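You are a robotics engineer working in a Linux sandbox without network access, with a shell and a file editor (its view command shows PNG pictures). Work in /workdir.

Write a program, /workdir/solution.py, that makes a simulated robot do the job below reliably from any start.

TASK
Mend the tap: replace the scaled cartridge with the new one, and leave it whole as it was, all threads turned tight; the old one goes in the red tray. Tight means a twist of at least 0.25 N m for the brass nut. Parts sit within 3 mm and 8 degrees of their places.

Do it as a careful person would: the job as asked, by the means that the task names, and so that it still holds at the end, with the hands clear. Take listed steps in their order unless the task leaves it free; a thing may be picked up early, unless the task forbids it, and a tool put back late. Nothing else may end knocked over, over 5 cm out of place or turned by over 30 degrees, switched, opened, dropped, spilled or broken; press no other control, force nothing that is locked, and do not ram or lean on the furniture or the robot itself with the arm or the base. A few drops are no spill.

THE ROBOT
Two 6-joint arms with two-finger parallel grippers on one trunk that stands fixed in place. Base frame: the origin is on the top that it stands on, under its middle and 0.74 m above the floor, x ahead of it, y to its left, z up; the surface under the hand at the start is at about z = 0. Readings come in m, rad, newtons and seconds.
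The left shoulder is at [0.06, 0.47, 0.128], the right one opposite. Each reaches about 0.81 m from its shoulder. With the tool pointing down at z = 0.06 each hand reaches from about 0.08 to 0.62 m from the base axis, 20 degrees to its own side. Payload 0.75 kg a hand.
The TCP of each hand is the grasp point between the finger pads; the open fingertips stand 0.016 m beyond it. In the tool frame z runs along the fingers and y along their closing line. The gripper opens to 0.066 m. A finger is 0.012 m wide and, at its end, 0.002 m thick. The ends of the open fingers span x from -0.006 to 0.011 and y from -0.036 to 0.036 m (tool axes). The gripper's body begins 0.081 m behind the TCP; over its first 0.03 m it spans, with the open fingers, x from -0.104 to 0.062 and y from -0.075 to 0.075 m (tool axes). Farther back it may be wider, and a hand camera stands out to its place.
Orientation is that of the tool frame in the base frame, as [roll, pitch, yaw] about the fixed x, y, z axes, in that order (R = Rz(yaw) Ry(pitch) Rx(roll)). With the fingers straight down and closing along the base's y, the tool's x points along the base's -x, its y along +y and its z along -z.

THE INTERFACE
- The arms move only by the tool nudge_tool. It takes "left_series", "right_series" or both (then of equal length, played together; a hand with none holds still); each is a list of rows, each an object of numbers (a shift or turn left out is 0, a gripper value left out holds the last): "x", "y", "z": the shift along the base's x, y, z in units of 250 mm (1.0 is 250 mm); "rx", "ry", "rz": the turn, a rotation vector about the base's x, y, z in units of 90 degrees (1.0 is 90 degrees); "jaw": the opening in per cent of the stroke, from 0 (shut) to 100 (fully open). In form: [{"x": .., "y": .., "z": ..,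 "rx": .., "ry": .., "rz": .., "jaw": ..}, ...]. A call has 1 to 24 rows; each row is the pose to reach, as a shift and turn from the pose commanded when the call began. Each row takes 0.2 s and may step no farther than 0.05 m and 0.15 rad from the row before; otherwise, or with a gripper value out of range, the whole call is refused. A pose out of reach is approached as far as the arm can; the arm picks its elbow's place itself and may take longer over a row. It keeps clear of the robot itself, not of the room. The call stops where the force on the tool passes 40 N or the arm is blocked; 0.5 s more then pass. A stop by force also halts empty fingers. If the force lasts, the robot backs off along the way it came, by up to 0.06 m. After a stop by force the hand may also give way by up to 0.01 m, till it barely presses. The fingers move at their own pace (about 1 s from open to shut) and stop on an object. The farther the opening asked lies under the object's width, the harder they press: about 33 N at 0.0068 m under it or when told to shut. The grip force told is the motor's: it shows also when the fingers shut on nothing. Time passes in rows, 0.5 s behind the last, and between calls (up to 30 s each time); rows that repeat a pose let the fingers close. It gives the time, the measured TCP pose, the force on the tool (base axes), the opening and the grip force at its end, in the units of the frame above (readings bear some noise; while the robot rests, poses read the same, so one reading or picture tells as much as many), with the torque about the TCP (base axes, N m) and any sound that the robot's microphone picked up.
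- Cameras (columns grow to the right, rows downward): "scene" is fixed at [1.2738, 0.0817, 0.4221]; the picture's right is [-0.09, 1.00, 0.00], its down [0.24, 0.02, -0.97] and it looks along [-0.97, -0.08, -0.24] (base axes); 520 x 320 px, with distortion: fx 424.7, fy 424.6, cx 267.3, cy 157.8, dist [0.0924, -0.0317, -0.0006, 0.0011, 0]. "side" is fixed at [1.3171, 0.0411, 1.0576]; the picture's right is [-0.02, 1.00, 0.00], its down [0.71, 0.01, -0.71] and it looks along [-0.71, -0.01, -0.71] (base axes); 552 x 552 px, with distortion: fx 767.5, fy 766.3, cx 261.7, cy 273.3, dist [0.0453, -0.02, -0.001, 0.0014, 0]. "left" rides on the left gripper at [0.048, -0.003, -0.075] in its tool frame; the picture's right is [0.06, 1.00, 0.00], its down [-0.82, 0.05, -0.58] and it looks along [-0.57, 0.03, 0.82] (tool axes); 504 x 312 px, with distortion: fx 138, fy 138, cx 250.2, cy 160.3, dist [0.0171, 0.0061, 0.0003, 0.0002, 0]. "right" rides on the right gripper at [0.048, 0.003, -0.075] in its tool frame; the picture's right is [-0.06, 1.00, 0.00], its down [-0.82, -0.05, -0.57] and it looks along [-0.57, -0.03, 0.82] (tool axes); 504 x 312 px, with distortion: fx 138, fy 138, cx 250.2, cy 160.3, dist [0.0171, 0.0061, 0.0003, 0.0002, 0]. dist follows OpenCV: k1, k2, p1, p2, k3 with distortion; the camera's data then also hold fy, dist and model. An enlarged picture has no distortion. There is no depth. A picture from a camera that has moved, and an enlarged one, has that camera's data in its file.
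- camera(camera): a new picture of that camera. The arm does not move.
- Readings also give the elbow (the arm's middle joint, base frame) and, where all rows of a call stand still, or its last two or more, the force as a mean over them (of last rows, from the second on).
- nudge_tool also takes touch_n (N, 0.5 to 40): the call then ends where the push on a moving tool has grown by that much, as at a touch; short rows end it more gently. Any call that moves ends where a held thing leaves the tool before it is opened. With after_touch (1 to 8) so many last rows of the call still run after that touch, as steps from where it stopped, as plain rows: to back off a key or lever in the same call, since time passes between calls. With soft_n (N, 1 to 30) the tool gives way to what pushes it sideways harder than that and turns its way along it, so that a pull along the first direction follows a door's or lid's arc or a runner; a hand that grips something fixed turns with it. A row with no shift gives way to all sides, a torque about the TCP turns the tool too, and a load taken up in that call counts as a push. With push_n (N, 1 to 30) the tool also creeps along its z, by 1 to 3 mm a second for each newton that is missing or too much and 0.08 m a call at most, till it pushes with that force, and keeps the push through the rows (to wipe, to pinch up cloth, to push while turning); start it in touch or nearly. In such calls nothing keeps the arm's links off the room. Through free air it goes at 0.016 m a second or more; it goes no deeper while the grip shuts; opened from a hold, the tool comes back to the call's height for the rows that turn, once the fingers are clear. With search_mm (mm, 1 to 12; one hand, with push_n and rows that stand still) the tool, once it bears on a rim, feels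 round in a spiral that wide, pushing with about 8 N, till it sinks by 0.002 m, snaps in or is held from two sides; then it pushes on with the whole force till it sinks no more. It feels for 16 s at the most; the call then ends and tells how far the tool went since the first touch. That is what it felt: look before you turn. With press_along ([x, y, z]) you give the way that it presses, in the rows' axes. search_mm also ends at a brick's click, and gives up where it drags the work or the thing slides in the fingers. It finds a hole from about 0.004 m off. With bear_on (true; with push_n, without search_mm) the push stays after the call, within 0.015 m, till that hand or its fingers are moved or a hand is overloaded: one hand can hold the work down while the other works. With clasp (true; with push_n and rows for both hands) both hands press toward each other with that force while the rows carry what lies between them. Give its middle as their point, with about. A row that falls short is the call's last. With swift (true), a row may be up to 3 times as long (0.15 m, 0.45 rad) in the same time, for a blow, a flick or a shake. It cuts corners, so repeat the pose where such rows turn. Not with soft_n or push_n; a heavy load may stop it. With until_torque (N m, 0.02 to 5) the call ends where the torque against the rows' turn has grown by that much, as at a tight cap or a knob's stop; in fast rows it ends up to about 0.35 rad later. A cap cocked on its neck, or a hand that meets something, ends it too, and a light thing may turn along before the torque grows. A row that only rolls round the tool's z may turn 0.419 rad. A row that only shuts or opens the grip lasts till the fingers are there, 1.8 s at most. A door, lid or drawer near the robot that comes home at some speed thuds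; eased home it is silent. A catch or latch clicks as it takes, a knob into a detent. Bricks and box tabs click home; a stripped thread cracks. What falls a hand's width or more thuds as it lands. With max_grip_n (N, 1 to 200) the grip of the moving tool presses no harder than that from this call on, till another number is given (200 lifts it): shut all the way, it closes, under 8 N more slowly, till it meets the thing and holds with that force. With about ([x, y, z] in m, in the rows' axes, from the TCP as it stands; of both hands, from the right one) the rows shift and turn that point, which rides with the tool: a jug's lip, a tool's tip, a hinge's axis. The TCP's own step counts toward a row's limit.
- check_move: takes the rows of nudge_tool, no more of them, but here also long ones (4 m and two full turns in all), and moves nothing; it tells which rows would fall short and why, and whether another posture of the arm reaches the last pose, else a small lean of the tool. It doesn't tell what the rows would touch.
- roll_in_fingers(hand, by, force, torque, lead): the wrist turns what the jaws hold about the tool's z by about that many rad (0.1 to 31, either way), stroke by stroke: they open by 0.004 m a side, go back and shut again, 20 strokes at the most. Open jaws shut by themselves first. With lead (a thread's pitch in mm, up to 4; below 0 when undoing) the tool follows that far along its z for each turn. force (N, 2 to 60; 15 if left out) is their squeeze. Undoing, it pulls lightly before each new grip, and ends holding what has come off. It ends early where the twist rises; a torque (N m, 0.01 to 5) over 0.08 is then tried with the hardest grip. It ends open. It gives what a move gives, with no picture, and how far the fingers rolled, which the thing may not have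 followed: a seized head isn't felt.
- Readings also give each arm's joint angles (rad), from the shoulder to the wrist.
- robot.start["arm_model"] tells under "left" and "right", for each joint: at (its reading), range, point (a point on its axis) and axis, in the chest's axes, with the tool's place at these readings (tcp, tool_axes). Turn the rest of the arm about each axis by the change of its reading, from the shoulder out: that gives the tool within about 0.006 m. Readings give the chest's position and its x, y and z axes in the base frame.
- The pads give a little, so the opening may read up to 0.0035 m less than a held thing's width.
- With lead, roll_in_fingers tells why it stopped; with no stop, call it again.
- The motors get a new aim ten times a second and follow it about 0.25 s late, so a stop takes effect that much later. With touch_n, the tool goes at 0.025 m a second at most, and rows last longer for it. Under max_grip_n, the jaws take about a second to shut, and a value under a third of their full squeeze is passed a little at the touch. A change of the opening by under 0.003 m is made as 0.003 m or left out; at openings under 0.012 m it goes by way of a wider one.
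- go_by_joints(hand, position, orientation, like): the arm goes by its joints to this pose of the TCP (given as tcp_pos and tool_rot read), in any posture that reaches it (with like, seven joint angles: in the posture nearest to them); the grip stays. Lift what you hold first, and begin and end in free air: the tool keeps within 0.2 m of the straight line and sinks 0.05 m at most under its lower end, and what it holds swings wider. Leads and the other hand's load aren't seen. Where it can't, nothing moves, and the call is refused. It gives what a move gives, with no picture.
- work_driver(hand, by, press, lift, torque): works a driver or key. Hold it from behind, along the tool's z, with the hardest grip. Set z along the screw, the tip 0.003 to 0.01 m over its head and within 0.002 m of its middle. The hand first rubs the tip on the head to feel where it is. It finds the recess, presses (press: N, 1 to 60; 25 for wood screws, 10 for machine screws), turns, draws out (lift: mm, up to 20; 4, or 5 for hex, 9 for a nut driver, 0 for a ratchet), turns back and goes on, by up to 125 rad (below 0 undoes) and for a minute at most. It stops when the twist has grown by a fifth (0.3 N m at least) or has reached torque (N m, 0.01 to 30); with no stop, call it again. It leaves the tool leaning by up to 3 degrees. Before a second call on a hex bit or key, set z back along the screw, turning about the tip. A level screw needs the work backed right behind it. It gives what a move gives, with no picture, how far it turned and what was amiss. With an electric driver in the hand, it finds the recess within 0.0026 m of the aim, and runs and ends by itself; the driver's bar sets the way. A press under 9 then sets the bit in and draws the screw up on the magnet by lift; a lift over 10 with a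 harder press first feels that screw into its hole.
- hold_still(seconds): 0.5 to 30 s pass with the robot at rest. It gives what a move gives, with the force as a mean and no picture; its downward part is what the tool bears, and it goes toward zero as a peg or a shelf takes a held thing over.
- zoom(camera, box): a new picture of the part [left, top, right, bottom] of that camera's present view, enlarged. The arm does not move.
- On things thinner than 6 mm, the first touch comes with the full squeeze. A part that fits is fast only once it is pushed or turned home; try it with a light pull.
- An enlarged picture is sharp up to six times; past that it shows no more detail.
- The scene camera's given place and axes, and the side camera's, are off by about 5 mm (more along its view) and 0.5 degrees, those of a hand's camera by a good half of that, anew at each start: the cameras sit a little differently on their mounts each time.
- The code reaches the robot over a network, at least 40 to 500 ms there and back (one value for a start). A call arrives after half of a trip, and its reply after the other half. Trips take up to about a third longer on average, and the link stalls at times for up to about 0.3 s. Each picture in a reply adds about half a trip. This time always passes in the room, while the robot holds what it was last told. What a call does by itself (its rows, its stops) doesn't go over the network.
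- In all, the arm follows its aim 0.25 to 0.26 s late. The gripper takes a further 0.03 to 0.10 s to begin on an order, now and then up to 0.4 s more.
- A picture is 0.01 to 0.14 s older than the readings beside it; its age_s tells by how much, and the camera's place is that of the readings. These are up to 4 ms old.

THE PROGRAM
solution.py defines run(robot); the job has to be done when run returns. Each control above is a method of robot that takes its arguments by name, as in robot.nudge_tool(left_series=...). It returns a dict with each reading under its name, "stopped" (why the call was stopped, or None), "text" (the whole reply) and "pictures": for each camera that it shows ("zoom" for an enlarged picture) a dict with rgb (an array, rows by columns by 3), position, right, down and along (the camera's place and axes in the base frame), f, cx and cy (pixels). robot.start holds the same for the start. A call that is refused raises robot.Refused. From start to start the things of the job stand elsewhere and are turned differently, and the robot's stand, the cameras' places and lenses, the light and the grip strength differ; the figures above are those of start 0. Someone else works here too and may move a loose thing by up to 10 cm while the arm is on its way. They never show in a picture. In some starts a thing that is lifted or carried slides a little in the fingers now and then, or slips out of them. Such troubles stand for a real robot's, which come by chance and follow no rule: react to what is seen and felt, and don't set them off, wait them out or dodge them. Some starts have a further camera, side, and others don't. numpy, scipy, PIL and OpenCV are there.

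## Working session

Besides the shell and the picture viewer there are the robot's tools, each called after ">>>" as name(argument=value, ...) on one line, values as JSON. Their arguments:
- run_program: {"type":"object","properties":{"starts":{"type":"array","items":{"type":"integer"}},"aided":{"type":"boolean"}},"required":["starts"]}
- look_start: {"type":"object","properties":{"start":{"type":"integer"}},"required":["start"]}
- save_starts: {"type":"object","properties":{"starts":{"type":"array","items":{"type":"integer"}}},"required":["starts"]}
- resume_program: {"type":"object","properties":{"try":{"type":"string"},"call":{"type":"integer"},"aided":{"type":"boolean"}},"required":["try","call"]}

Start 0 reads:
t: 0.0
left_tcp_pos: [0.2823, 0.0686, 0.3083]
left_tool_rot: [3.131, -0.007, 3.14]
left_contact_force: [0.1, -0.6, 0.2]
left_moment: [0.01, 0.01, 0.0]
left_gripper_width: 0.066
left_grasp_force: 0.0
left_joint angles: [1.065, 0.522, 0.0, 0.527, 0.002, 2.105, 1.063]
left_elbow: [0.1581, 0.2939, 0.3581]
right_tcp_pos: [0.2573, -0.1353, 0.3088]
right_tool_rot: [-3.133, -0.003, 3.141]
right_contact_force: [0.3, -0.3, -0.2]
right_moment: [-0.01, 0.0, 0.0]
right_gripper_width: 0.066
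right_grasp_force: 0.1
right_joint angles: [1.038, 0.157, 0.0, 1.096, 0.0, 1.899, 1.037]
right_elbow: [0.114, -0.3791, 0.415]
chest position: [-0.0001, 0.0001, 0.1279]
chest axes: [[1.0, -0.0002, 0.0], [0.0002, 1.0, 0.0], [0.0, 0.0, 1.0]]
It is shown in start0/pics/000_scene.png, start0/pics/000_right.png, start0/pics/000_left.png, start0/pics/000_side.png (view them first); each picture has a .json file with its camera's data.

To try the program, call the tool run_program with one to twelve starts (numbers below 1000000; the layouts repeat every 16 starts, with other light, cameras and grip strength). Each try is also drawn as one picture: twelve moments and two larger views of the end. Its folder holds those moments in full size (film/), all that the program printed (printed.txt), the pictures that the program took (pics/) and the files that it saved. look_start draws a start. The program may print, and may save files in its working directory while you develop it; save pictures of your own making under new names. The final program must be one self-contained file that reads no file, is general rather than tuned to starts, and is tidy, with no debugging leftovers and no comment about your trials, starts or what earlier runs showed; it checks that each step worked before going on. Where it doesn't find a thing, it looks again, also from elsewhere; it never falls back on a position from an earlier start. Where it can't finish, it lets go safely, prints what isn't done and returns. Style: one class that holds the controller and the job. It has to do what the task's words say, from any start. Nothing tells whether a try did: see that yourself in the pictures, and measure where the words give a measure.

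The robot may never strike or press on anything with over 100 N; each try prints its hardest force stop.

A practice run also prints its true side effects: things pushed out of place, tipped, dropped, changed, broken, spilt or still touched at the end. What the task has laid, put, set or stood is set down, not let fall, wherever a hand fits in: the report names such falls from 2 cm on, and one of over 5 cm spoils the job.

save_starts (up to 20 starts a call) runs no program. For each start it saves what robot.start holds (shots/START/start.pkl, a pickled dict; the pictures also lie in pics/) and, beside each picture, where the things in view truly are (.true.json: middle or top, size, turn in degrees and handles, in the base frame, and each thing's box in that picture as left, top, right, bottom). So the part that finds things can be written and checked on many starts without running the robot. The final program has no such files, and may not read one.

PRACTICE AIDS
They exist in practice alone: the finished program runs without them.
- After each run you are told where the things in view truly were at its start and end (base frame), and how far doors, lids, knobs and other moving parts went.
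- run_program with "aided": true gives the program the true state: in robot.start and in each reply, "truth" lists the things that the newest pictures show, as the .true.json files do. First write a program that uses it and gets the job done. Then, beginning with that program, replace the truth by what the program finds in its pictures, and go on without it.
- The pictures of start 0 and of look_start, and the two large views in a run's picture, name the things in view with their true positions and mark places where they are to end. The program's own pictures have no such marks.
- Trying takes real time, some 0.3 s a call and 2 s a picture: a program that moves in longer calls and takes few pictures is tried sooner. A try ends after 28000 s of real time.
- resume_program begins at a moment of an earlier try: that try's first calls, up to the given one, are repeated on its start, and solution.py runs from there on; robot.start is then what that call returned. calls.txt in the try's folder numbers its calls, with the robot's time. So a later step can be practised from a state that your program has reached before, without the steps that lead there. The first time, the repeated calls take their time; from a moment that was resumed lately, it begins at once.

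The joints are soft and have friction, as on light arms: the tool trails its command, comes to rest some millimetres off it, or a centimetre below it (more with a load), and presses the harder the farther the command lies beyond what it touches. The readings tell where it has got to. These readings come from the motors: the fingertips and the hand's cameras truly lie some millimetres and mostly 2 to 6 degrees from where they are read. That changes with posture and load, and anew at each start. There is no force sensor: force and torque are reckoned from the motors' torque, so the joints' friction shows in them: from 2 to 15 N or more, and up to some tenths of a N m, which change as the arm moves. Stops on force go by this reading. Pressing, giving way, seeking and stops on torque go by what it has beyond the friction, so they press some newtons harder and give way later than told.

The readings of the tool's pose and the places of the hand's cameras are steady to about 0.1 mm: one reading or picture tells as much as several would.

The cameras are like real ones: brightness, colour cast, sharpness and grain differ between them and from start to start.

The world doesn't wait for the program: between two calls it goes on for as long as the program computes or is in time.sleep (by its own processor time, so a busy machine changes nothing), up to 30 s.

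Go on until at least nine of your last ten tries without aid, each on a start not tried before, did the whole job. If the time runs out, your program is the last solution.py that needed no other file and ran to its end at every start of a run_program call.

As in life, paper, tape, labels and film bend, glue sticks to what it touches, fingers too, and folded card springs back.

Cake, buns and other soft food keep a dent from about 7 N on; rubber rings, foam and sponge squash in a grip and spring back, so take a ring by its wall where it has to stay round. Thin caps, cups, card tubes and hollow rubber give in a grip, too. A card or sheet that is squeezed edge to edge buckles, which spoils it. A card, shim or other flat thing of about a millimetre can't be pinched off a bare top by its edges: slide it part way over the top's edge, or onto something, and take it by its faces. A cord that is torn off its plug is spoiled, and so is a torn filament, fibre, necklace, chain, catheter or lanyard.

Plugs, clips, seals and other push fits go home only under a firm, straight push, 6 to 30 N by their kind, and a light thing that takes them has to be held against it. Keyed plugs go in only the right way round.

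```bash
cd /workdir; ls -laR . | head -60; cat start0/pics/*.json; nproc; free -g; python3 -c "import cv2, scipy, numpy; print(cv2.__version__, scipy.__version__, numpy.__version__)"; pip list 2>/dev/null
```

```text
.:
total 16
drwxr-xr-x  4 agent agent 4096 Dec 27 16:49 .
drwxr-xr-x 22 root  root  4096 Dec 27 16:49 ..
drwxr-xr-x  2 agent agent 4096 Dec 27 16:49 pics
drwxr-xr-x  3 agent agent 4096 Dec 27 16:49 start0

./pics:
total 8
drwxr-xr-x 2 agent agent 4096 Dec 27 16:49 .
drwxr-xr-x 4 agent agent 4096 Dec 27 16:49 ..

./start0:
total 12
drwxr-xr-x 3 agent agent 4096 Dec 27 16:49 .
drwxr-xr-x 4 agent agent 4096 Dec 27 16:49 ..
drwxr-xr-x 2 agent agent 4096 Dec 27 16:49 pics

./start0/pics:
total 1260
drwxr-xr-x 2 agent agent   4096 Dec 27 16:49 .
drwxr-xr-x 3 agent agent   4096 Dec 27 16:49 ..
-rw-r--r-- 1 agent agent    270 Jan  1  1970 000_left.json
-rw-r--r-- 1 agent agent 257163 Jan  1  1970 000_left.png
-rw-r--r-- 1 agent agent    278 Jan  1  1970 000_right.json
-rw-r--r-- 1 agent agent 233582 Jan  1  1970 000_right.png
-rw-r--r-- 1 agent agent    275 Jan  1  1970 000_scene.json
-rw-r--r-- 1 agent agent 247505 Jan  1  1970 000_scene.png
-rw-r--r-- 1 agent agent    274 Jan  1  1970 000_side.json
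-rw-r--r-- 1 agent agent 519047 Jan  1  1970 000_side.png
{"position": [0.2355, 0.0645, 0.3836], "right": [-0.0568, 0.9984, 0.01], "down": [0.82, 0.041, 0.5708], "along": [0.5695, 0.0407, -0.8211], "f": 138.0, "cx": 250.2, "cy": 160.3, "fy": 138.0, "dist": [0.0171, 0.0061, 0.0003, 0.0002, 0], "model": "radial", "age_s": 0.053}{"position": [0.2099, -0.1304, 0.3856], "right": [0.0609, 0.9981, -0.0102], "down": [0.8184, -0.0441, 0.5729], "along": [0.5714, -0.0432, -0.8196], "f": 138.0, "cx": 250.2, "cy": 160.3, "fy": 138.0, "dist": [0.0171, 0.0061, 0.0003, 0.0002, 0], "model": "radial", "age_s": 0.046}{"position": [1.2738, 0.0817, 0.4221], "right": [-0.0875, 0.9962, 0.0], "down": [0.2428, 0.0213, -0.9698], "along": [-0.9661, -0.0849, -0.2437], "f": 424.7, "cx": 267.3, "cy": 157.8, "fy": 424.6, "dist": [0.0924, -0.0317, -0.0006, 0.0011, 0], "model": "radial", "age_s": 0.1}{"position": [1.3171, 0.0411, 1.0576], "right": [-0.0208, 0.9998, 0.0], "down": [0.7072, 0.0147, -0.7068], "along": [-0.7067, -0.0147, -0.7074], "f": 767.5, "cx": 261.7, "cy": 273.3, "fy": 766.3, "dist": [0.0453, -0.02, -0.001, 0.0014, 0], "model": "radial", "age_s": 0.051}2
               total        used        free      shared  buff/cache   available
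Mem:               3           0           3           0           0           3
Swap:              0           0           0
4.12.0 1.16.1 2.3.5
```

View /workdir/start0/pics/000_scene.png

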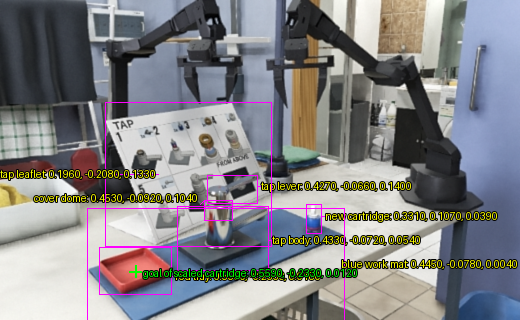

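View /workdir/start0/pics/000_side.png

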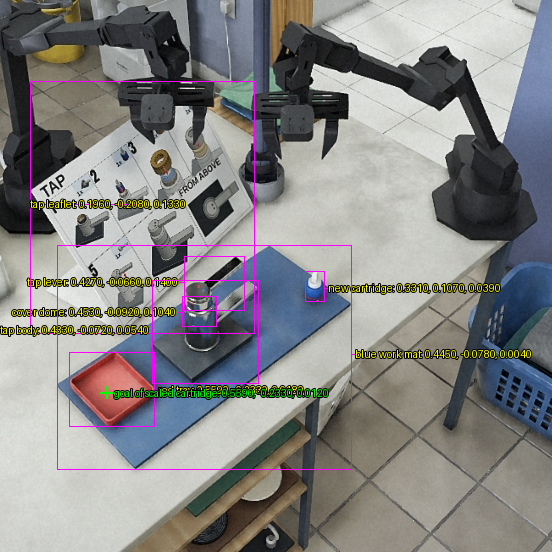

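View /workdir/start0/pics/000_left.png

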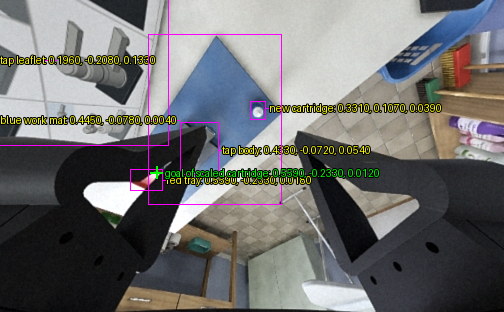

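View /workdir/start0/pics/000_right.png

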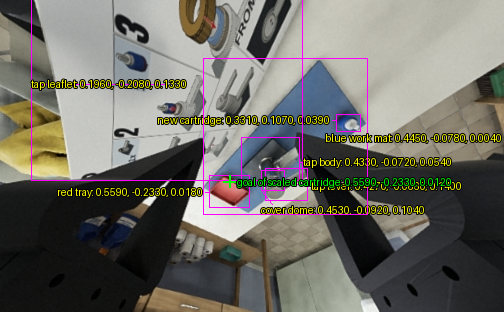

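>>> save_starts(starts=[0,1,2,3,4,5,6,7,8,9,10,11,12,13,14,15])

```text
shots/0: start.pkl, pics/000_scene.true.json, pics/000_right.true.json, pics/000_left.true.json, pics/000_side.true.json
shots/1: start.pkl, pics/000_scene.true.json, pics/000_right.true.json, pics/000_left.true.json, pics/000_side.true.json
shots/2: start.pkl, pics/000_scene.true.json, pics/000_right.true.json, pics/000_left.true.json, pics/000_side.true.json
shots/3: start.pkl, pics/000_scene.true.json, pics/000_right.true.json, pics/000_left.true.json, pics/000_side.true.json
shots/4: start.pkl, pics/000_scene.true.json, pics/000_right.true.json, pics/000_left.true.json, pics/000_side.true.json
shots/5: start.pkl, pics/000_scene.true.json, pics/000_right.true.json, pics/000_left.true.json, pics/000_side.true.json
shots/6: start.pkl, pics/000_scene.true.json, pics/000_right.true.json, pics/000_left.true.json, pics/000_side.true.json
start 7: the simulator could not run this start; take another
shots/8: start.pkl, pics/000_scene.true.json, pics/000_right.true.json, pics/000_left.true.json, pics/000_side.true.json
shots/9: start.pkl, pics/000_scene.true.json, pics/000_right.true.json, pics/000_left.true.json, pics/000_side.true.json
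shots/10: start.pkl, pics/000_scene.true.json, pics/000_right.true.json, pics/000_left.true.json, pics/000_side.true.json
shots/11: start.pkl, pics/000_scene.true.json, pics/000_right.true.json, pics/000_left.true.json, pics/000_side.true.json
shots/12: start.pkl, pics/000_scene.true.json, pics/000_right.true.json, pics/000_left.true.json, pics/000_side.true.json
shots/13: start.pkl, pics/000_scene.true.json, pics/000_right.true.json, pics/000_left.true.json, pics/000_side.true.json
shots/14: start.pkl, pics/000_scene.true.json, pics/000_right.true.json, pics/000_left.true.json, pics/000_side.true.json
shots/15: start.pkl, pics/000_scene.true.json, pics/000_right.true.json, pics/000_left.true.json, pics/000_side.true.json
```

```bash
cd /workdir; ls shots shots/0 shots/0/pics; cat shots/0/pics/*side*.true.json; python3 -c "
import pickle
d=pickle.load(open('shots/0/start.pkl','rb'))
for k,v in d.items():
    if k!='pictures': print(k,':',v)
for k,v in d['pictures'].items(): print(k,{a:b for a,b in v.items() if a!='rgb'})
"
```

```text
shots:
0
1
10
11
12
13
14
15
2
3
4
5
6
8
9

shots/0:
pics
start.pkl

shots/0/pics:
000_left.json
000_left.png
000_left.true.json
000_right.json
000_right.png
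000_right.true.json
000_scene.json
000_scene.png
000_scene.true.json
000_side.json
000_side.png
000_side.true.json
{"time_s": 0.0, "things": [{"name": "new cartridge", "centre": [0.331, 0.107, 0.039], "size": [0.035, 0.035, 0.062], "yaw": 154.0, "tilt": 0, "foot_top_z": [0.008, 0.07], "box": [305, 271, 324, 301]}, {"name": "cover dome", "centre": [0.453, -0.092, 0.104], "size": [0.056, 0.056, 0.032], "yaw": 135.0, "tilt": 0, "foot_top_z": [0.088, 0.12], "box": [182, 296, 216, 326]}, {"name": "tap lever", "centre": [0.427, -0.066, 0.14], "size": [0.118, 0.046, 0.035], "yaw": 135.0, "tilt": 0, "foot_top_z": [0.122, 0.157], "box": [184, 256, 244, 310]}, {"name": "red tray", "top": [0.559, -0.233, 0.012], "size": [0.086, 0.106], "yaw": 135.0}, {"name": "tap leaflet", "centre": [0.196, -0.208, 0.133], "size": [0.42, 0.193, 0.265], "yaw": 148.0, "tilt": 0, "foot_top_z": [0.0, 0.265], "box": [30, 81, 254, 333]}, {"name": "tap body", "centre": [0.433, -0.072, 0.054], "size": [0.196, 0.11, 0.092], "yaw": 135.0, "tilt": 0, "foot_top_z": [0.008, 0.1], "box": [152, 280, 258, 383]}, {"name": "blue work mat", "centre": [0.445, -0.078, 0.004], "size": [0.5, 0.22, 0.008], "yaw": 135.0, "tilt": 0, "foot_top_z": [0.0, 0.008], "box": [57, 245, 351, 469]}, {"name": "red tray", "centre": [0.559, -0.233, 0.018], "size": [0.095, 0.115, 0.02], "yaw": 135.0, "tilt": 0, "foot_top_z": [0.008, 0.028], "box": [69, 352, 154, 426]}]}stopped : None
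text : t: 0.0
left_tcp_pos: [0.2823, 0.0686, 0.3083]
left_tool_rot: [3.131, -0.007, 3.14]
left_contact_force: [0.1, -0.6, 0.2]
left_moment: [0.01, 0.01, 0.0]
left_gripper_width: 0.066
left_grasp_force: 0.0
left_joint angles: [1.065, 0.522, 0.0, 0.527, 0.002, 2.105, 1.063]
left_elbow: [0.1581, 0.2939, 0.3581]
right_tcp_pos: [0.2573, -0.1353, 0.3088]
right_tool_rot: [-3.133, -0.003, 3.141]
right_contact_force: [0.3, -0.3, -0.2]
right_moment: [-0.01, 0.0, 0.0]
right_gripper_width: 0.066
right_grasp_force: 0.1
right_joint angles: [1.038, 0.157, 0.0, 1.096, 0.0, 1.899, 1.037]
right_elbow: [0.114, -0.3791, 0.415]
chest position: [-0.0001, 0.0001, 0.1279]
chest axes: [[1.0, -0.0002, 0.0], [0.0002, 1.0, 0.0], [0.0, 0.0, 1.0]]
t : 0.0
left_tcp_pos : [0.2823, 0.0686, 0.3083]
left_tool_rot : [3.131, -0.007, 3.14]
left_contact_force : [0.1, -0.6, 0.2]
left_moment : [0.01, 0.01, 0.0]
left_gripper_width : 0.066
left_grasp_force : 0.0
left_joint angles : [1.065, 0.522, 0.0, 0.527, 0.002, 2.105, 1.063]
left_elbow : [0.1581, 0.2939, 0.3581]
right_tcp_pos : [0.2573, -0.1353, 0.3088]
right_tool_rot : [-3.133, -0.003, 3.141]
right_contact_force : [0.3, -0.3, -0.2]
right_moment : [-0.01, 0.0, 0.0]
right_gripper_width : 0.066
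right_grasp_force : 0.1
right_joint angles : [1.038, 0.157, 0.0, 1.096, 0.0, 1.899, 1.037]
right_elbow : [0.114, -0.3791, 0.415]
chest position : [-0.0001, 0.0001, 0.1279]
chest axes : [[1.0, -0.0002, 0.0], [0.0002, 1.0, 0.0], [0.0, 0.0, 1.0]]
arm_model : {'left': {'at': [1.06483, 0.52238, 0.0, 0.52691, 0.00105, 2.10504, 1.06291], 'range': [[-3.05433, 3.05433], [-1.81514, 1.22173], [0.0, 0.0], [0.03491, 3.10669], [-3.05433, 3.05433], [-1.8326, 2.19911], [-3.05433, 3.05433]], 'point': [[0.06, 0.47, -0.048], [0.06, 0.47, 0.0], [0.06, 0.47, 0.0], [0.1575, 0.2939, 0.2303], [0.2416, 0.1422, 0.3299], [0.2836, 0.0664, 0.3798], [0.2829, 0.0675, 0.275]], 'axis': [[0.0, 0.0, -1.0], [0.8747, 0.4846, 0.0], [0.0, 0.0, 0.0], [0.8747, 0.4846, 0.0], [-0.4202, 0.7585, -0.4981], [0.875, 0.4842, -0.0008], [0.007, -0.0108, 0.9999]], 'slides': [False, False, False, False, False, False, False], 'tcp': [0.2823, 0.0685, 0.18], 'tool_axes': [[-1.0, 0.0017, 0.0062], [0.0018, 0.9999, 0.0108], [-0.0062, 0.0108, -0.9999]]}, 'right': {'at': [1.03899, 0.15725, 0.0, 1.09607, -0.0007, 1.89857, 1.03742], 'range': [[-3.05433, 3.05433], [-1.81514, 1.22173], [0.0, 0.0], [0.03491, 3.10669], [-3.05433, 3.05433], [-1.8326, 2.19911], [-3.05433, 3.05433]], 'point': [[0.06, -0.47, -0.048], [0.06, -0.47, 0.0], [0.06, -0.47, 0.0], [0.1137, -0.3788, 0.287], [0.21, -0.2151, 0.3494], [0.2582, -0.1332, 0.3807], [0.2577, -0.1341, 0.2759]], 'axis': [[0.0, 0.0, 1.0], [-0.8619, 0.5071, 0.0], [0.0, 0.0, 0.0], [-0.8619, 0.5071, 0.0], [0.4818, 0.8188, 0.3122], [-0.8618, 0.5073, -0.0007], [-0.0046, -0.0092, -0.9999]], 'slides': [False, False, False, False, False, False, False], 'tcp': [0.2573, -0.135, 0.1809], 'tool_axes': [[-1.0, -0.0004, 0.0038], [-0.0004, 1.0, -0.0092], [-0.0038, -0.0092, -1.0]]}}
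scene {'position': array([1.2738, 0.0817, 0.4221]), 'right': array([-0.0875,  0.9962,  0.    ]), 'down': array([ 0.2428,  0.0213, -0.9698]), 'along': array([-0.9661, -0.0849, -0.2437]), 'f': 424.7, 'cx': 267.3, 'cy': 157.8, 'fy': 424.6, 'dist': array([ 0.0924, -0.0317, -0.0006,  0.0011,  0.    ]), 'model': 'radial', 'age_s': 0.1}
right {'position': array([ 0.2099, -0.1304,  0.3856]), 'right': array([ 0.0609,  0.9981, -0.0102]), 'down': array([ 0.8184, -0.0441,  0.5729]), 'along': array([ 0.5714, -0.0432, -0.8196]), 'f': 138.0, 'cx': 250.2, 'cy': 160.3, 'fy': 138.0, 'dist': array([0.0171, 0.0061, 0.0003, 0.0002, 0.    ]), 'model': 'radial', 'age_s': 0.046}
left {'position': array([0.2355, 0.0645, 0.3836]), 'right': array([-0.0568,  0.9984,  0.01  ]), 'down': array([0.82  , 0.041 , 0.5708]), 'along': array([ 0.5695,  0.0407, -0.8211]), 'f': 138.0, 'cx': 250.2, 'cy': 160.3, 'fy': 138.0, 'dist': array([0.0171, 0.0061, 0.0003, 0.0002, 0.    ]), 'model': 'radial', 'age_s': 0.053}
side {'position': array([1.3171, 0.0411, 1.0576]), 'right': array([-0.0208,  0.9998,  0.    ]), 'down': array([ 0.7072,  0.0147, -0.7068]), 'along': array([-0.7067, -0.0147, -0.7074]), 'f': 767.5, 'cx': 261.7, 'cy': 273.3, 'fy': 766.3, 'dist': array([ 0.0453, -0.02  , -0.001 ,  0.0014,  0.    ]), 'model': 'radial', 'age_s': 0.051}
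```

```bash
cd /workdir; cat > mont.py <<'E'
import pickle,glob,json,numpy as np,cv2,sys
from PIL import Image
ids=sorted(int(p.split('/')[1]) for p in glob.glob('shots/*/start.pkl'))
for i in ids:
    d=pickle.load(open(f'shots/{i}/start.pkl','rb'))
    T={}
    for f in glob.glob(f'shots/{i}/pics/*.true.json'):
        for t in json.load(open(f))['things']:
            if 'centre' in t: T[t['name']]=t
    print(i, d['left_tcp_pos'],d['right_tcp_pos'], d['arm_model']['left']['point'][1],d['arm_model']['right']['point'][1], d['chest position'],{k:(v['rgb'].shape,v['position'].tolist(),v['f']) for k,v in d['pictures'].items() if k in('scene','side')})
    for k,t in sorted(T.items()): print('    ',k,t['centre'],t['size'],t['yaw'],t['foot_top_z'])
E
python3 mont.py
```

```text
0 [0.2823, 0.0686, 0.3083] [0.2573, -0.1353, 0.3088] [0.06, 0.47, 0.0] [0.06, -0.47, 0.0] [-0.0001, 0.0001, 0.1279] {'scene': ((320, 520, 3), [1.2738, 0.0817, 0.4221], 424.7), 'side': ((552, 552, 3), [1.3171, 0.0411, 1.0576], 767.5)}
     blue work mat [0.445, -0.078, 0.004] [0.5, 0.22, 0.008] 135.0 [0.0, 0.008]
     cover dome [0.453, -0.092, 0.104] [0.056, 0.056, 0.032] 135.0 [0.088, 0.12]
     new cartridge [0.331, 0.107, 0.039] [0.035, 0.035, 0.062] 154.0 [0.008, 0.07]
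     red tray [0.559, -0.233, 0.018] [0.095, 0.115, 0.02] 135.0 [0.008, 0.028]
     tap body [0.433, -0.072, 0.054] [0.196, 0.11, 0.092] 135.0 [0.008, 0.1]
     tap leaflet [0.196, -0.208, 0.133] [0.42, 0.193, 0.265] 148.0 [0.0, 0.265]
     tap lever [0.427, -0.066, 0.14] [0.118, 0.046, 0.035] 135.0 [0.122, 0.157]
1 [0.2786, 0.082, 0.3084] [0.2961, -0.1948, 0.3097] [0.06, 0.47, 0.0] [0.06, -0.47, 0.0] [0.0, 0.0, 0.128] {'scene': ((320, 520, 3), [1.2204, -0.1608, 0.5068], 385.9), 'side': ((552, 552, 3), [1.4992, -0.4502, 1.331], 767.5)}
     blue work mat [0.445, -0.078, 0.004] [0.5, 0.22, 0.008] 135.0 [0.0, 0.008]
     cover dome [0.453, -0.092, 0.104] [0.056, 0.056, 0.032] 135.0 [0.088, 0.12]
     new cartridge [0.308, 0.102, 0.039] [0.035, 0.035, 0.062] -44.0 [0.008, 0.07]
     red tray [0.559, -0.233, 0.018] [0.095, 0.115, 0.02] 135.0 [0.008, 0.028]
     tap body [0.433, -0.072, 0.054] [0.196, 0.11, 0.092] 135.0 [0.008, 0.1]
     tap leaflet [0.172, -0.22, 0.133] [0.42, 0.193, 0.265] 129.0 [0.0, 0.265]
     tap lever [0.427, -0.066, 0.14] [0.118, 0.046, 0.035] 135.0 [0.122, 0.157]
2 [0.2845, 0.0618, 0.3079] [0.2915, -0.2018, 0.3299] [0.06, 0.47, 0.0] [0.06, -0.47, 0.0] [-0.0002, -0.0, 0.1282] {'scene': ((320, 520, 3), [1.2576, -0.0317, 0.4717], 405.4), 'side': ((552, 552, 3), [1.7853, -0.2093, 1.0724], 767.5)}
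     blue work mat [0.445, -0.078, 0.004] [0.5, 0.22, 0.008] 135.0 [0.0, 0.008]
     cover dome [0.453, -0.092, 0.104] [0.056, 0.056, 0.032] 135.0 [0.088, 0.12]
     new cartridge [0.331, 0.147, 0.039] [0.035, 0.035, 0.062] -169.0 [0.008, 0.07]
     red tray [0.559, -0.233, 0.018] [0.095, 0.115, 0.02] 135.0 [0.008, 0.028]
     tap body [0.433, -0.072, 0.054] [0.196, 0.11, 0.092] 135.0 [0.008, 0.1]
     tap leaflet [0.205, -0.199, 0.133] [0.42, 0.193, 0.265] 136.0 [0.0, 0.265]
     tap lever [0.427, -0.066, 0.14] [0.118, 0.046, 0.035] 135.0 [0.122, 0.157]
3 [0.3972, 0.4707, 0.3047] [0.2889, -0.2045, 0.3095] [0.06, 0.47, 0.0] [0.06, -0.47, 0.0] [0.0001, 0.0001, 0.1279] {'scene': ((320, 520, 3), [1.276, 0.1102, 0.4785], 424.7), 'side': ((552, 552, 3), [1.2985, 0.024, 1.1078], 746.9)}
     blue work mat [0.445, -0.078, 0.004] [0.5, 0.22, 0.008] 135.0 [0.0, 0.008]
     cover dome [0.453, -0.092, 0.104] [0.056, 0.056, 0.032] 135.0 [0.088, 0.12]
     new cartridge [0.342, 0.089, 0.039] [0.035, 0.035, 0.062] -152.0 [0.008, 0.07]
     red tray [0.559, -0.233, 0.018] [0.095, 0.115, 0.02] 135.0 [0.008, 0.028]
     tap body [0.433, -0.072, 0.054] [0.196, 0.11, 0.092] 135.0 [0.008, 0.1]
     tap leaflet [0.2, -0.191, 0.133] [0.42, 0.193, 0.265] 139.0 [0.0, 0.265]
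     tap lever [0.427, -0.066, 0.14] [0.118, 0.046, 0.035] 135.0 [0.122, 0.157]
4 [0.2807, 0.0741, 0.3076] [0.3035, -0.1837, 0.3368] [0.06, 0.47, 0.0] [0.06, -0.47, 0.0] [0.0001, 0.0001, 0.1282] {'scene': ((320, 520, 3), [0.3175, 0.6821, 0.5216], 424.7), 'side': ((552, 552, 3), [1.0824, -0.2432, 0.7267], 743.7)}
     blue work mat [0.445, -0.078, 0.004] [0.5, 0.22, 0.008] 135.0 [0.0, 0.008]
     cover dome [0.453, -0.092, 0.104] [0.056, 0.056, 0.032] 135.0 [0.088, 0.12]
     new cartridge [0.303, -0.01, 0.039] [0.035, 0.035, 0.062] 111.0 [0.008, 0.07]
     red tray [0.559, -0.233, 0.018] [0.095, 0.115, 0.02] 135.0 [0.008, 0.028]
     tap body [0.433, -0.072, 0.054] [0.196, 0.11, 0.092] 135.0 [0.008, 0.1]
     tap leaflet [0.179, -0.222, 0.133] [0.42, 0.193, 0.265] 132.0 [0.0, 0.265]
     tap lever [0.427, -0.066, 0.14] [0.118, 0.046, 0.035] 135.0 [0.122, 0.157]
5 [0.3969, 0.4708, 0.306] [0.36, -0.3739, 0.3102] [0.06, 0.47, 0.0] [0.06, -0.47, 0.0] [-0.0001, 0.0001, 0.128] {'scene': ((320, 520, 3), [1.1293, 0.3432, 0.5663], 422.0), 'side': ((552, 552, 3), [-0.3762, -0.1504, 0.7625], 472.4)}
     blue work mat [0.276, -0.092, 0.004] [0.5, 0.22, 0.008] 45.0 [0.0, 0.008]
     cover dome [0.262, -0.099, 0.104] [0.056, 0.056, 0.032] 45.0 [0.088, 0.12]
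     folded t-shirt [0.365, 0.667, 0.015] [0.189, 0.229, 0.021] 44.0 [0.003, 0.027]
     new cartridge [0.356, 0.052, 0.039] [0.035, 0.035, 0.062] 97.0 [0.008, 0.07]
     pile board [0.366, 0.666, 0.003] [0.224, 0.244, 0.005] 45.0 [0.0, 0.005]
     red tray [0.12, -0.205, 0.018] [0.095, 0.115, 0.02] 45.0 [0.008, 0.028]
     tap body [0.281, -0.079, 0.054] [0.196, 0.11, 0.092] 45.0 [0.008, 0.1]
     tap leaflet [0.226, 0.195, 0.133] [0.42, 0.193, 0.265] 49.0 [0.0, 0.265]
     tap lever [0.287, -0.073, 0.14] [0.118, 0.046, 0.035] 45.0 [0.122, 0.157]
6 [0.397, 0.4703, 0.3041] [0.277, -0.2214, 0.3094] [0.06, 0.47, 0.0] [0.06, -0.47, 0.0] [0.0, -0.0003, 0.1278] {'scene': ((320, 520, 3), [1.5709, -0.1632, 0.4289], 424.7), 'side': ((552, 552, 3), [1.0765, 0.0899, 0.761], 451.0)}
     blue work mat [0.276, -0.092, 0.004] [0.5, 0.22, 0.008] 45.0 [0.0, 0.008]
     cover dome [0.262, -0.099, 0.104] [0.056, 0.056, 0.032] 45.0 [0.088, 0.12]
     drawer front [0.298, -0.205, -0.107] [0.022, 0.144, 0.07] -45.0 [-0.142, -0.072]
     folded t-shirt [0.365, 0.667, 0.015] [0.189, 0.229, 0.021] 44.0 [0.003, 0.027]
     new cartridge [0.426, 0.055, 0.039] [0.035, 0.035, 0.062] 103.0 [0.008, 0.07]
     pile board [0.366, 0.666, 0.003] [0.224, 0.244, 0.005] 45.0 [0.0, 0.005]
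     red tray [0.12, -0.205, 0.018] [0.095, 0.115, 0.02] 45.0 [0.008, 0.028]
     siphon cap [0.269, -0.105, -0.122] [0.028, 0.028, 0.039] -45.0 [-0.142, -0.103]
     tap body [0.281, -0.079, 0.054] [0.196, 0.11, 0.092] 45.0 [0.008, 0.1]
     tap leaflet [0.21, 0.204, 0.133] [0.42, 0.193, 0.265] 36.0 [0.0, 0.265]
     tap lever [0.287, -0.073, 0.14] [0.118, 0.046, 0.035] 45.0 [0.122, 0.157]
8 [0.2753, 0.0929, 0.3086] [0.2826, -0.2142, 0.3094] [0.06, 0.47, 0.0] [0.06, -0.47, 0.0] [0.0001, -0.0, 0.128] {'scene': ((320, 520, 3), [1.5006, -0.4643, 0.5725], 424.7), 'side': ((552, 552, 3), [1.1554, -0.1195, 1.1734], 767.5)}
     blue work mat [0.445, -0.078, 0.004] [0.5, 0.22, 0.008] 135.0 [0.0, 0.008]
     cover dome [0.453, -0.092, 0.104] [0.056, 0.056, 0.032] 135.0 [0.088, 0.12]
     new cartridge [0.344, 0.16, 0.039] [0.035, 0.035, 0.062] 40.0 [0.008, 0.07]
     red tray [0.559, -0.233, 0.018] [0.095, 0.115, 0.02] 135.0 [0.008, 0.028]
     tap body [0.433, -0.072, 0.054] [0.196, 0.11, 0.092] 135.0 [0.008, 0.1]
     tap leaflet [0.214, -0.208, 0.133] [0.42, 0.193, 0.265] 131.0 [0.0, 0.265]
     tap lever [0.427, -0.066, 0.14] [0.118, 0.046, 0.035] 135.0 [0.122, 0.157]
9 [0.3971, 0.4697, 0.3056] [0.2779, -0.2193, 0.3094] [0.06, 0.47, 0.0] [0.06, -0.47, 0.0] [0.0001, -0.0002, 0.128] {'scene': ((320, 520, 3), [1.1197, -0.4641, 0.457], 358.7), 'side': ((552, 552, 3), [1.3832, -0.0315, 1.0129], 740.0)}
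     blue work mat [0.445, -0.078, 0.004] [0.5, 0.22, 0.008] 135.0 [0.0, 0.008]
     cover dome [0.453, -0.092, 0.104] [0.056, 0.056, 0.032] 135.0 [0.088, 0.12]
     new cartridge [0.491, 0.108, 0.017] [0.035, 0.035, 0.062] 127.0 [-0.003, 0.038]
     red tray [0.559, -0.233, 0.018] [0.095, 0.115, 0.02] 135.0 [0.008, 0.028]
     tap body [0.433, -0.072, 0.054] [0.196, 0.11, 0.092] 135.0 [0.008, 0.1]
     tap leaflet [0.186, -0.24, 0.133] [0.42, 0.193, 0.265] 130.0 [0.0, 0.265]
     tap lever [0.427, -0.066, 0.14] [0.118, 0.046, 0.035] 135.0 [0.122, 0.157]
10 [0.2827, 0.0682, 0.3082] [0.3008, -0.1881, 0.3094] [0.06, 0.47, 0.0] [0.06, -0.47, 0.0] [-0.0001, 0.0, 0.128] {'scene': ((320, 520, 3), [1.2179, -0.1794, 0.4322], 377.3), 'side': ((552, 552, 3), [0.3957, 0.5406, 0.7305], 632.6)}
     blue work mat [0.445, -0.078, 0.004] [0.5, 0.22, 0.008] 135.0 [0.0, 0.008]
     cover dome [0.453, -0.092, 0.104] [0.056, 0.056, 0.032] 135.0 [0.088, 0.12]
     new cartridge [0.331, 0.025, 0.039] [0.035, 0.035, 0.062] -37.0 [0.008, 0.07]
     red tray [0.559, -0.233, 0.018] [0.095, 0.115, 0.02] 135.0 [0.008, 0.028]
     tap body [0.433, -0.072, 0.054] [0.196, 0.11, 0.092] 135.0 [0.008, 0.1]
     tap leaflet [0.206, -0.248, 0.133] [0.42, 0.193, 0.265] 131.0 [0.0, 0.265]
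     tap lever [0.427, -0.066, 0.14] [0.118, 0.046, 0.035] 135.0 [0.122, 0.157]
11 [0.3975, 0.4705, 0.3035] [0.2561, -0.1371, 0.309] [0.06, 0.47, 0.0] [0.06, -0.47, 0.0] [-0.0001, -0.0, 0.1281] {'scene': ((320, 520, 3), [1.2298, -0.1315, 0.5683], 401.8), 'side': ((552, 552, 3), [0.288, 0.6178, 0.8843], 704.5)}
     blue work mat [0.445, -0.078, 0.004] [0.5, 0.22, 0.008] 135.0 [0.0, 0.008]
     cover dome [0.453, -0.092, 0.104] [0.056, 0.056, 0.032] 135.0 [0.088, 0.12]
     new cartridge [0.448, 0.07, 0.039] [0.035, 0.035, 0.062] 86.0 [0.008, 0.07]
     red tray [0.559, -0.233, 0.018] [0.095, 0.115, 0.02] 135.0 [0.008, 0.028]
     tap body [0.433, -0.072, 0.054] [0.196, 0.11, 0.092] 135.0 [0.008, 0.1]
     tap leaflet [0.189, -0.217, 0.133] [0.42, 0.193, 0.265] 136.0 [0.0, 0.265]
     tap lever [0.427, -0.066, 0.14] [0.118, 0.046, 0.035] 135.0 [0.122, 0.157]
12 [0.2827, 0.0681, 0.3085] [0.2934, -0.1979, 0.3092] [0.06, 0.47, 0.0] [0.06, -0.47, 0.0] [-0.0, 0.0, 0.128] {'scene': ((320, 520, 3), [1.2708, -0.2556, 0.372], 404.6), 'side': ((552, 552, 3), [1.544, 0.0901, 1.4039], 767.5)}
     blue work mat [0.445, -0.078, 0.004] [0.5, 0.22, 0.008] 135.0 [0.0, 0.008]
     cover dome [0.453, -0.092, 0.104] [0.056, 0.056, 0.032] 135.0 [0.088, 0.12]
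     new cartridge [0.331, 0.147, 0.039] [0.035, 0.035, 0.062] 65.0 [0.008, 0.07]
     red tray [0.559, -0.233, 0.018] [0.095, 0.115, 0.02] 135.0 [0.008, 0.028]
     tap body [0.433, -0.072, 0.054] [0.196, 0.11, 0.092] 135.0 [0.008, 0.1]
     tap leaflet [0.196, -0.209, 0.133] [0.42, 0.193, 0.265] 140.0 [0.0, 0.265]
     tap lever [0.427, -0.066, 0.14] [0.118, 0.046, 0.035] 135.0 [0.122, 0.157]
13 [0.3969, 0.4701, 0.3052] [0.2965, -0.1943, 0.3091] [0.06, 0.47, 0.0] [0.06, -0.47, 0.0] [0.0001, 0.0001, 0.128] {'scene': ((320, 520, 3), [1.2255, -0.2335, 0.4958], 387.8), 'side': ((552, 552, 3), [1.4338, -0.1617, 1.5017], 767.5)}
     blue work mat [0.445, -0.078, 0.004] [0.5, 0.22, 0.008] 135.0 [0.0, 0.008]
     cover dome [0.453, -0.092, 0.104] [0.056, 0.056, 0.032] 135.0 [0.088, 0.12]
     new cartridge [0.344, 0.043, 0.039] [0.035, 0.035, 0.062] -31.0 [0.008, 0.07]
     red tray [0.559, -0.233, 0.018] [0.095, 0.115, 0.02] 135.0 [0.008, 0.028]
     tap body [0.433, -0.072, 0.054] [0.196, 0.11, 0.092] 135.0 [0.008, 0.1]
     tap leaflet [0.298, -0.248, 0.133] [0.42, 0.193, 0.265] 135.0 [0.0, 0.265]
     tap lever [0.427, -0.066, 0.14] [0.118, 0.046, 0.035] 135.0 [0.122, 0.157]
14 [0.3972, 0.4696, 0.3049] [0.283, -0.2134, 0.3096] [0.06, 0.47, 0.0] [0.06, -0.47, 0.0] [0.0001, 0.0, 0.128] {'scene': ((320, 520, 3), [1.2485, -0.2423, 0.4126], 385.0), 'side': ((552, 552, 3), [0.9597, -0.1144, 0.9243], 533.6)}
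     blue work mat [0.445, -0.078, 0.004] [0.5, 0.22, 0.008] 135.0 [0.0, 0.008]
     cover dome [0.453, -0.092, 0.104] [0.056, 0.056, 0.032] 135.0 [0.088, 0.12]
     new cartridge [0.314, 0.018, 0.039] [0.035, 0.035, 0.062] -59.0 [0.008, 0.07]
     red tray [0.559, -0.233, 0.018] [0.095, 0.115, 0.02] 135.0 [0.008, 0.028]
     tap body [0.433, -0.072, 0.054] [0.196, 0.11, 0.092] 135.0 [0.008, 0.1]
     tap leaflet [0.189, -0.236, 0.133] [0.42, 0.193, 0.265] 127.0 [0.0, 0.265]
     tap lever [0.427, -0.066, 0.14] [0.118, 0.046, 0.035] 135.0 [0.122, 0.157]
15 [0.3971, 0.4696, 0.3047] [0.26, -0.1291, 0.3095] [0.06, 0.47, 0.0] [0.06, -0.47, 0.0] [0.0001, -0.0001, 0.1278] {'scene': ((320, 520, 3), [1.2792, -0.1347, 0.4688], 404.3), 'side': ((552, 552, 3), [1.15, -0.1011, 1.2354], 767.5)}
     blue work mat [0.445, -0.078, 0.004] [0.5, 0.22, 0.008] 135.0 [0.0, 0.008]
     cover dome [0.453, -0.092, 0.104] [0.056, 0.056, 0.032] 135.0 [0.088, 0.12]
     new cartridge [0.448, 0.154, 0.017] [0.035, 0.035, 0.062] -68.0 [-0.003, 0.038]
     red tray [0.559, -0.233, 0.018] [0.095, 0.115, 0.02] 135.0 [0.008, 0.028]
     tap body [0.433, -0.072, 0.054] [0.196, 0.11, 0.092] 135.0 [0.008, 0.1]
     tap leaflet [0.212, -0.2, 0.133] [0.42, 0.193, 0.265] 131.0 [0.0, 0.265]
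     tap lever [0.427, -0.066, 0.14] [0.118, 0.046, 0.035] 135.0 [0.122, 0.157]
```

```bash
cd /workdir; mkdir -p v; python3 -c "
import pickle,glob,numpy as np,cv2
ids=sorted(int(p.split('/')[1]) for p in glob.glob('shots/*/start.pkl'))
for cam in ['scene','side']:
    ims=[]
    for i in ids:
        d=pickle.load(open(f'shots/{i}/start.pkl','rb'))
        im=d['pictures'][cam]['rgb'] if cam in d['pictures'] else np.zeros((320,520,3),np.uint8)
        h,w=im.shape[:2]; s=min(500/w,400/h)
        im=cv2.resize(im,None,fx=s,fy=s,interpolation=cv2.INTER_AREA)
        c=np.zeros((400,500,3),np.uint8); c[:im.shape[0],:im.shape[1]]=im[:400,:500]
        cv2.putText(c,str(i),(5,25),0,1,(255,255,0),2)
        ims.append(c)
    while len(ims)%4: ims.append(ims[0]*0)
    M=np.vstack([np.hstack(ims[i:i+4]) for i in range(0,len(ims),4)])
    cv2.imwrite(f'v/m_{cam}.png',M[:,:,::-1])
"
```

```text
(no output)
```

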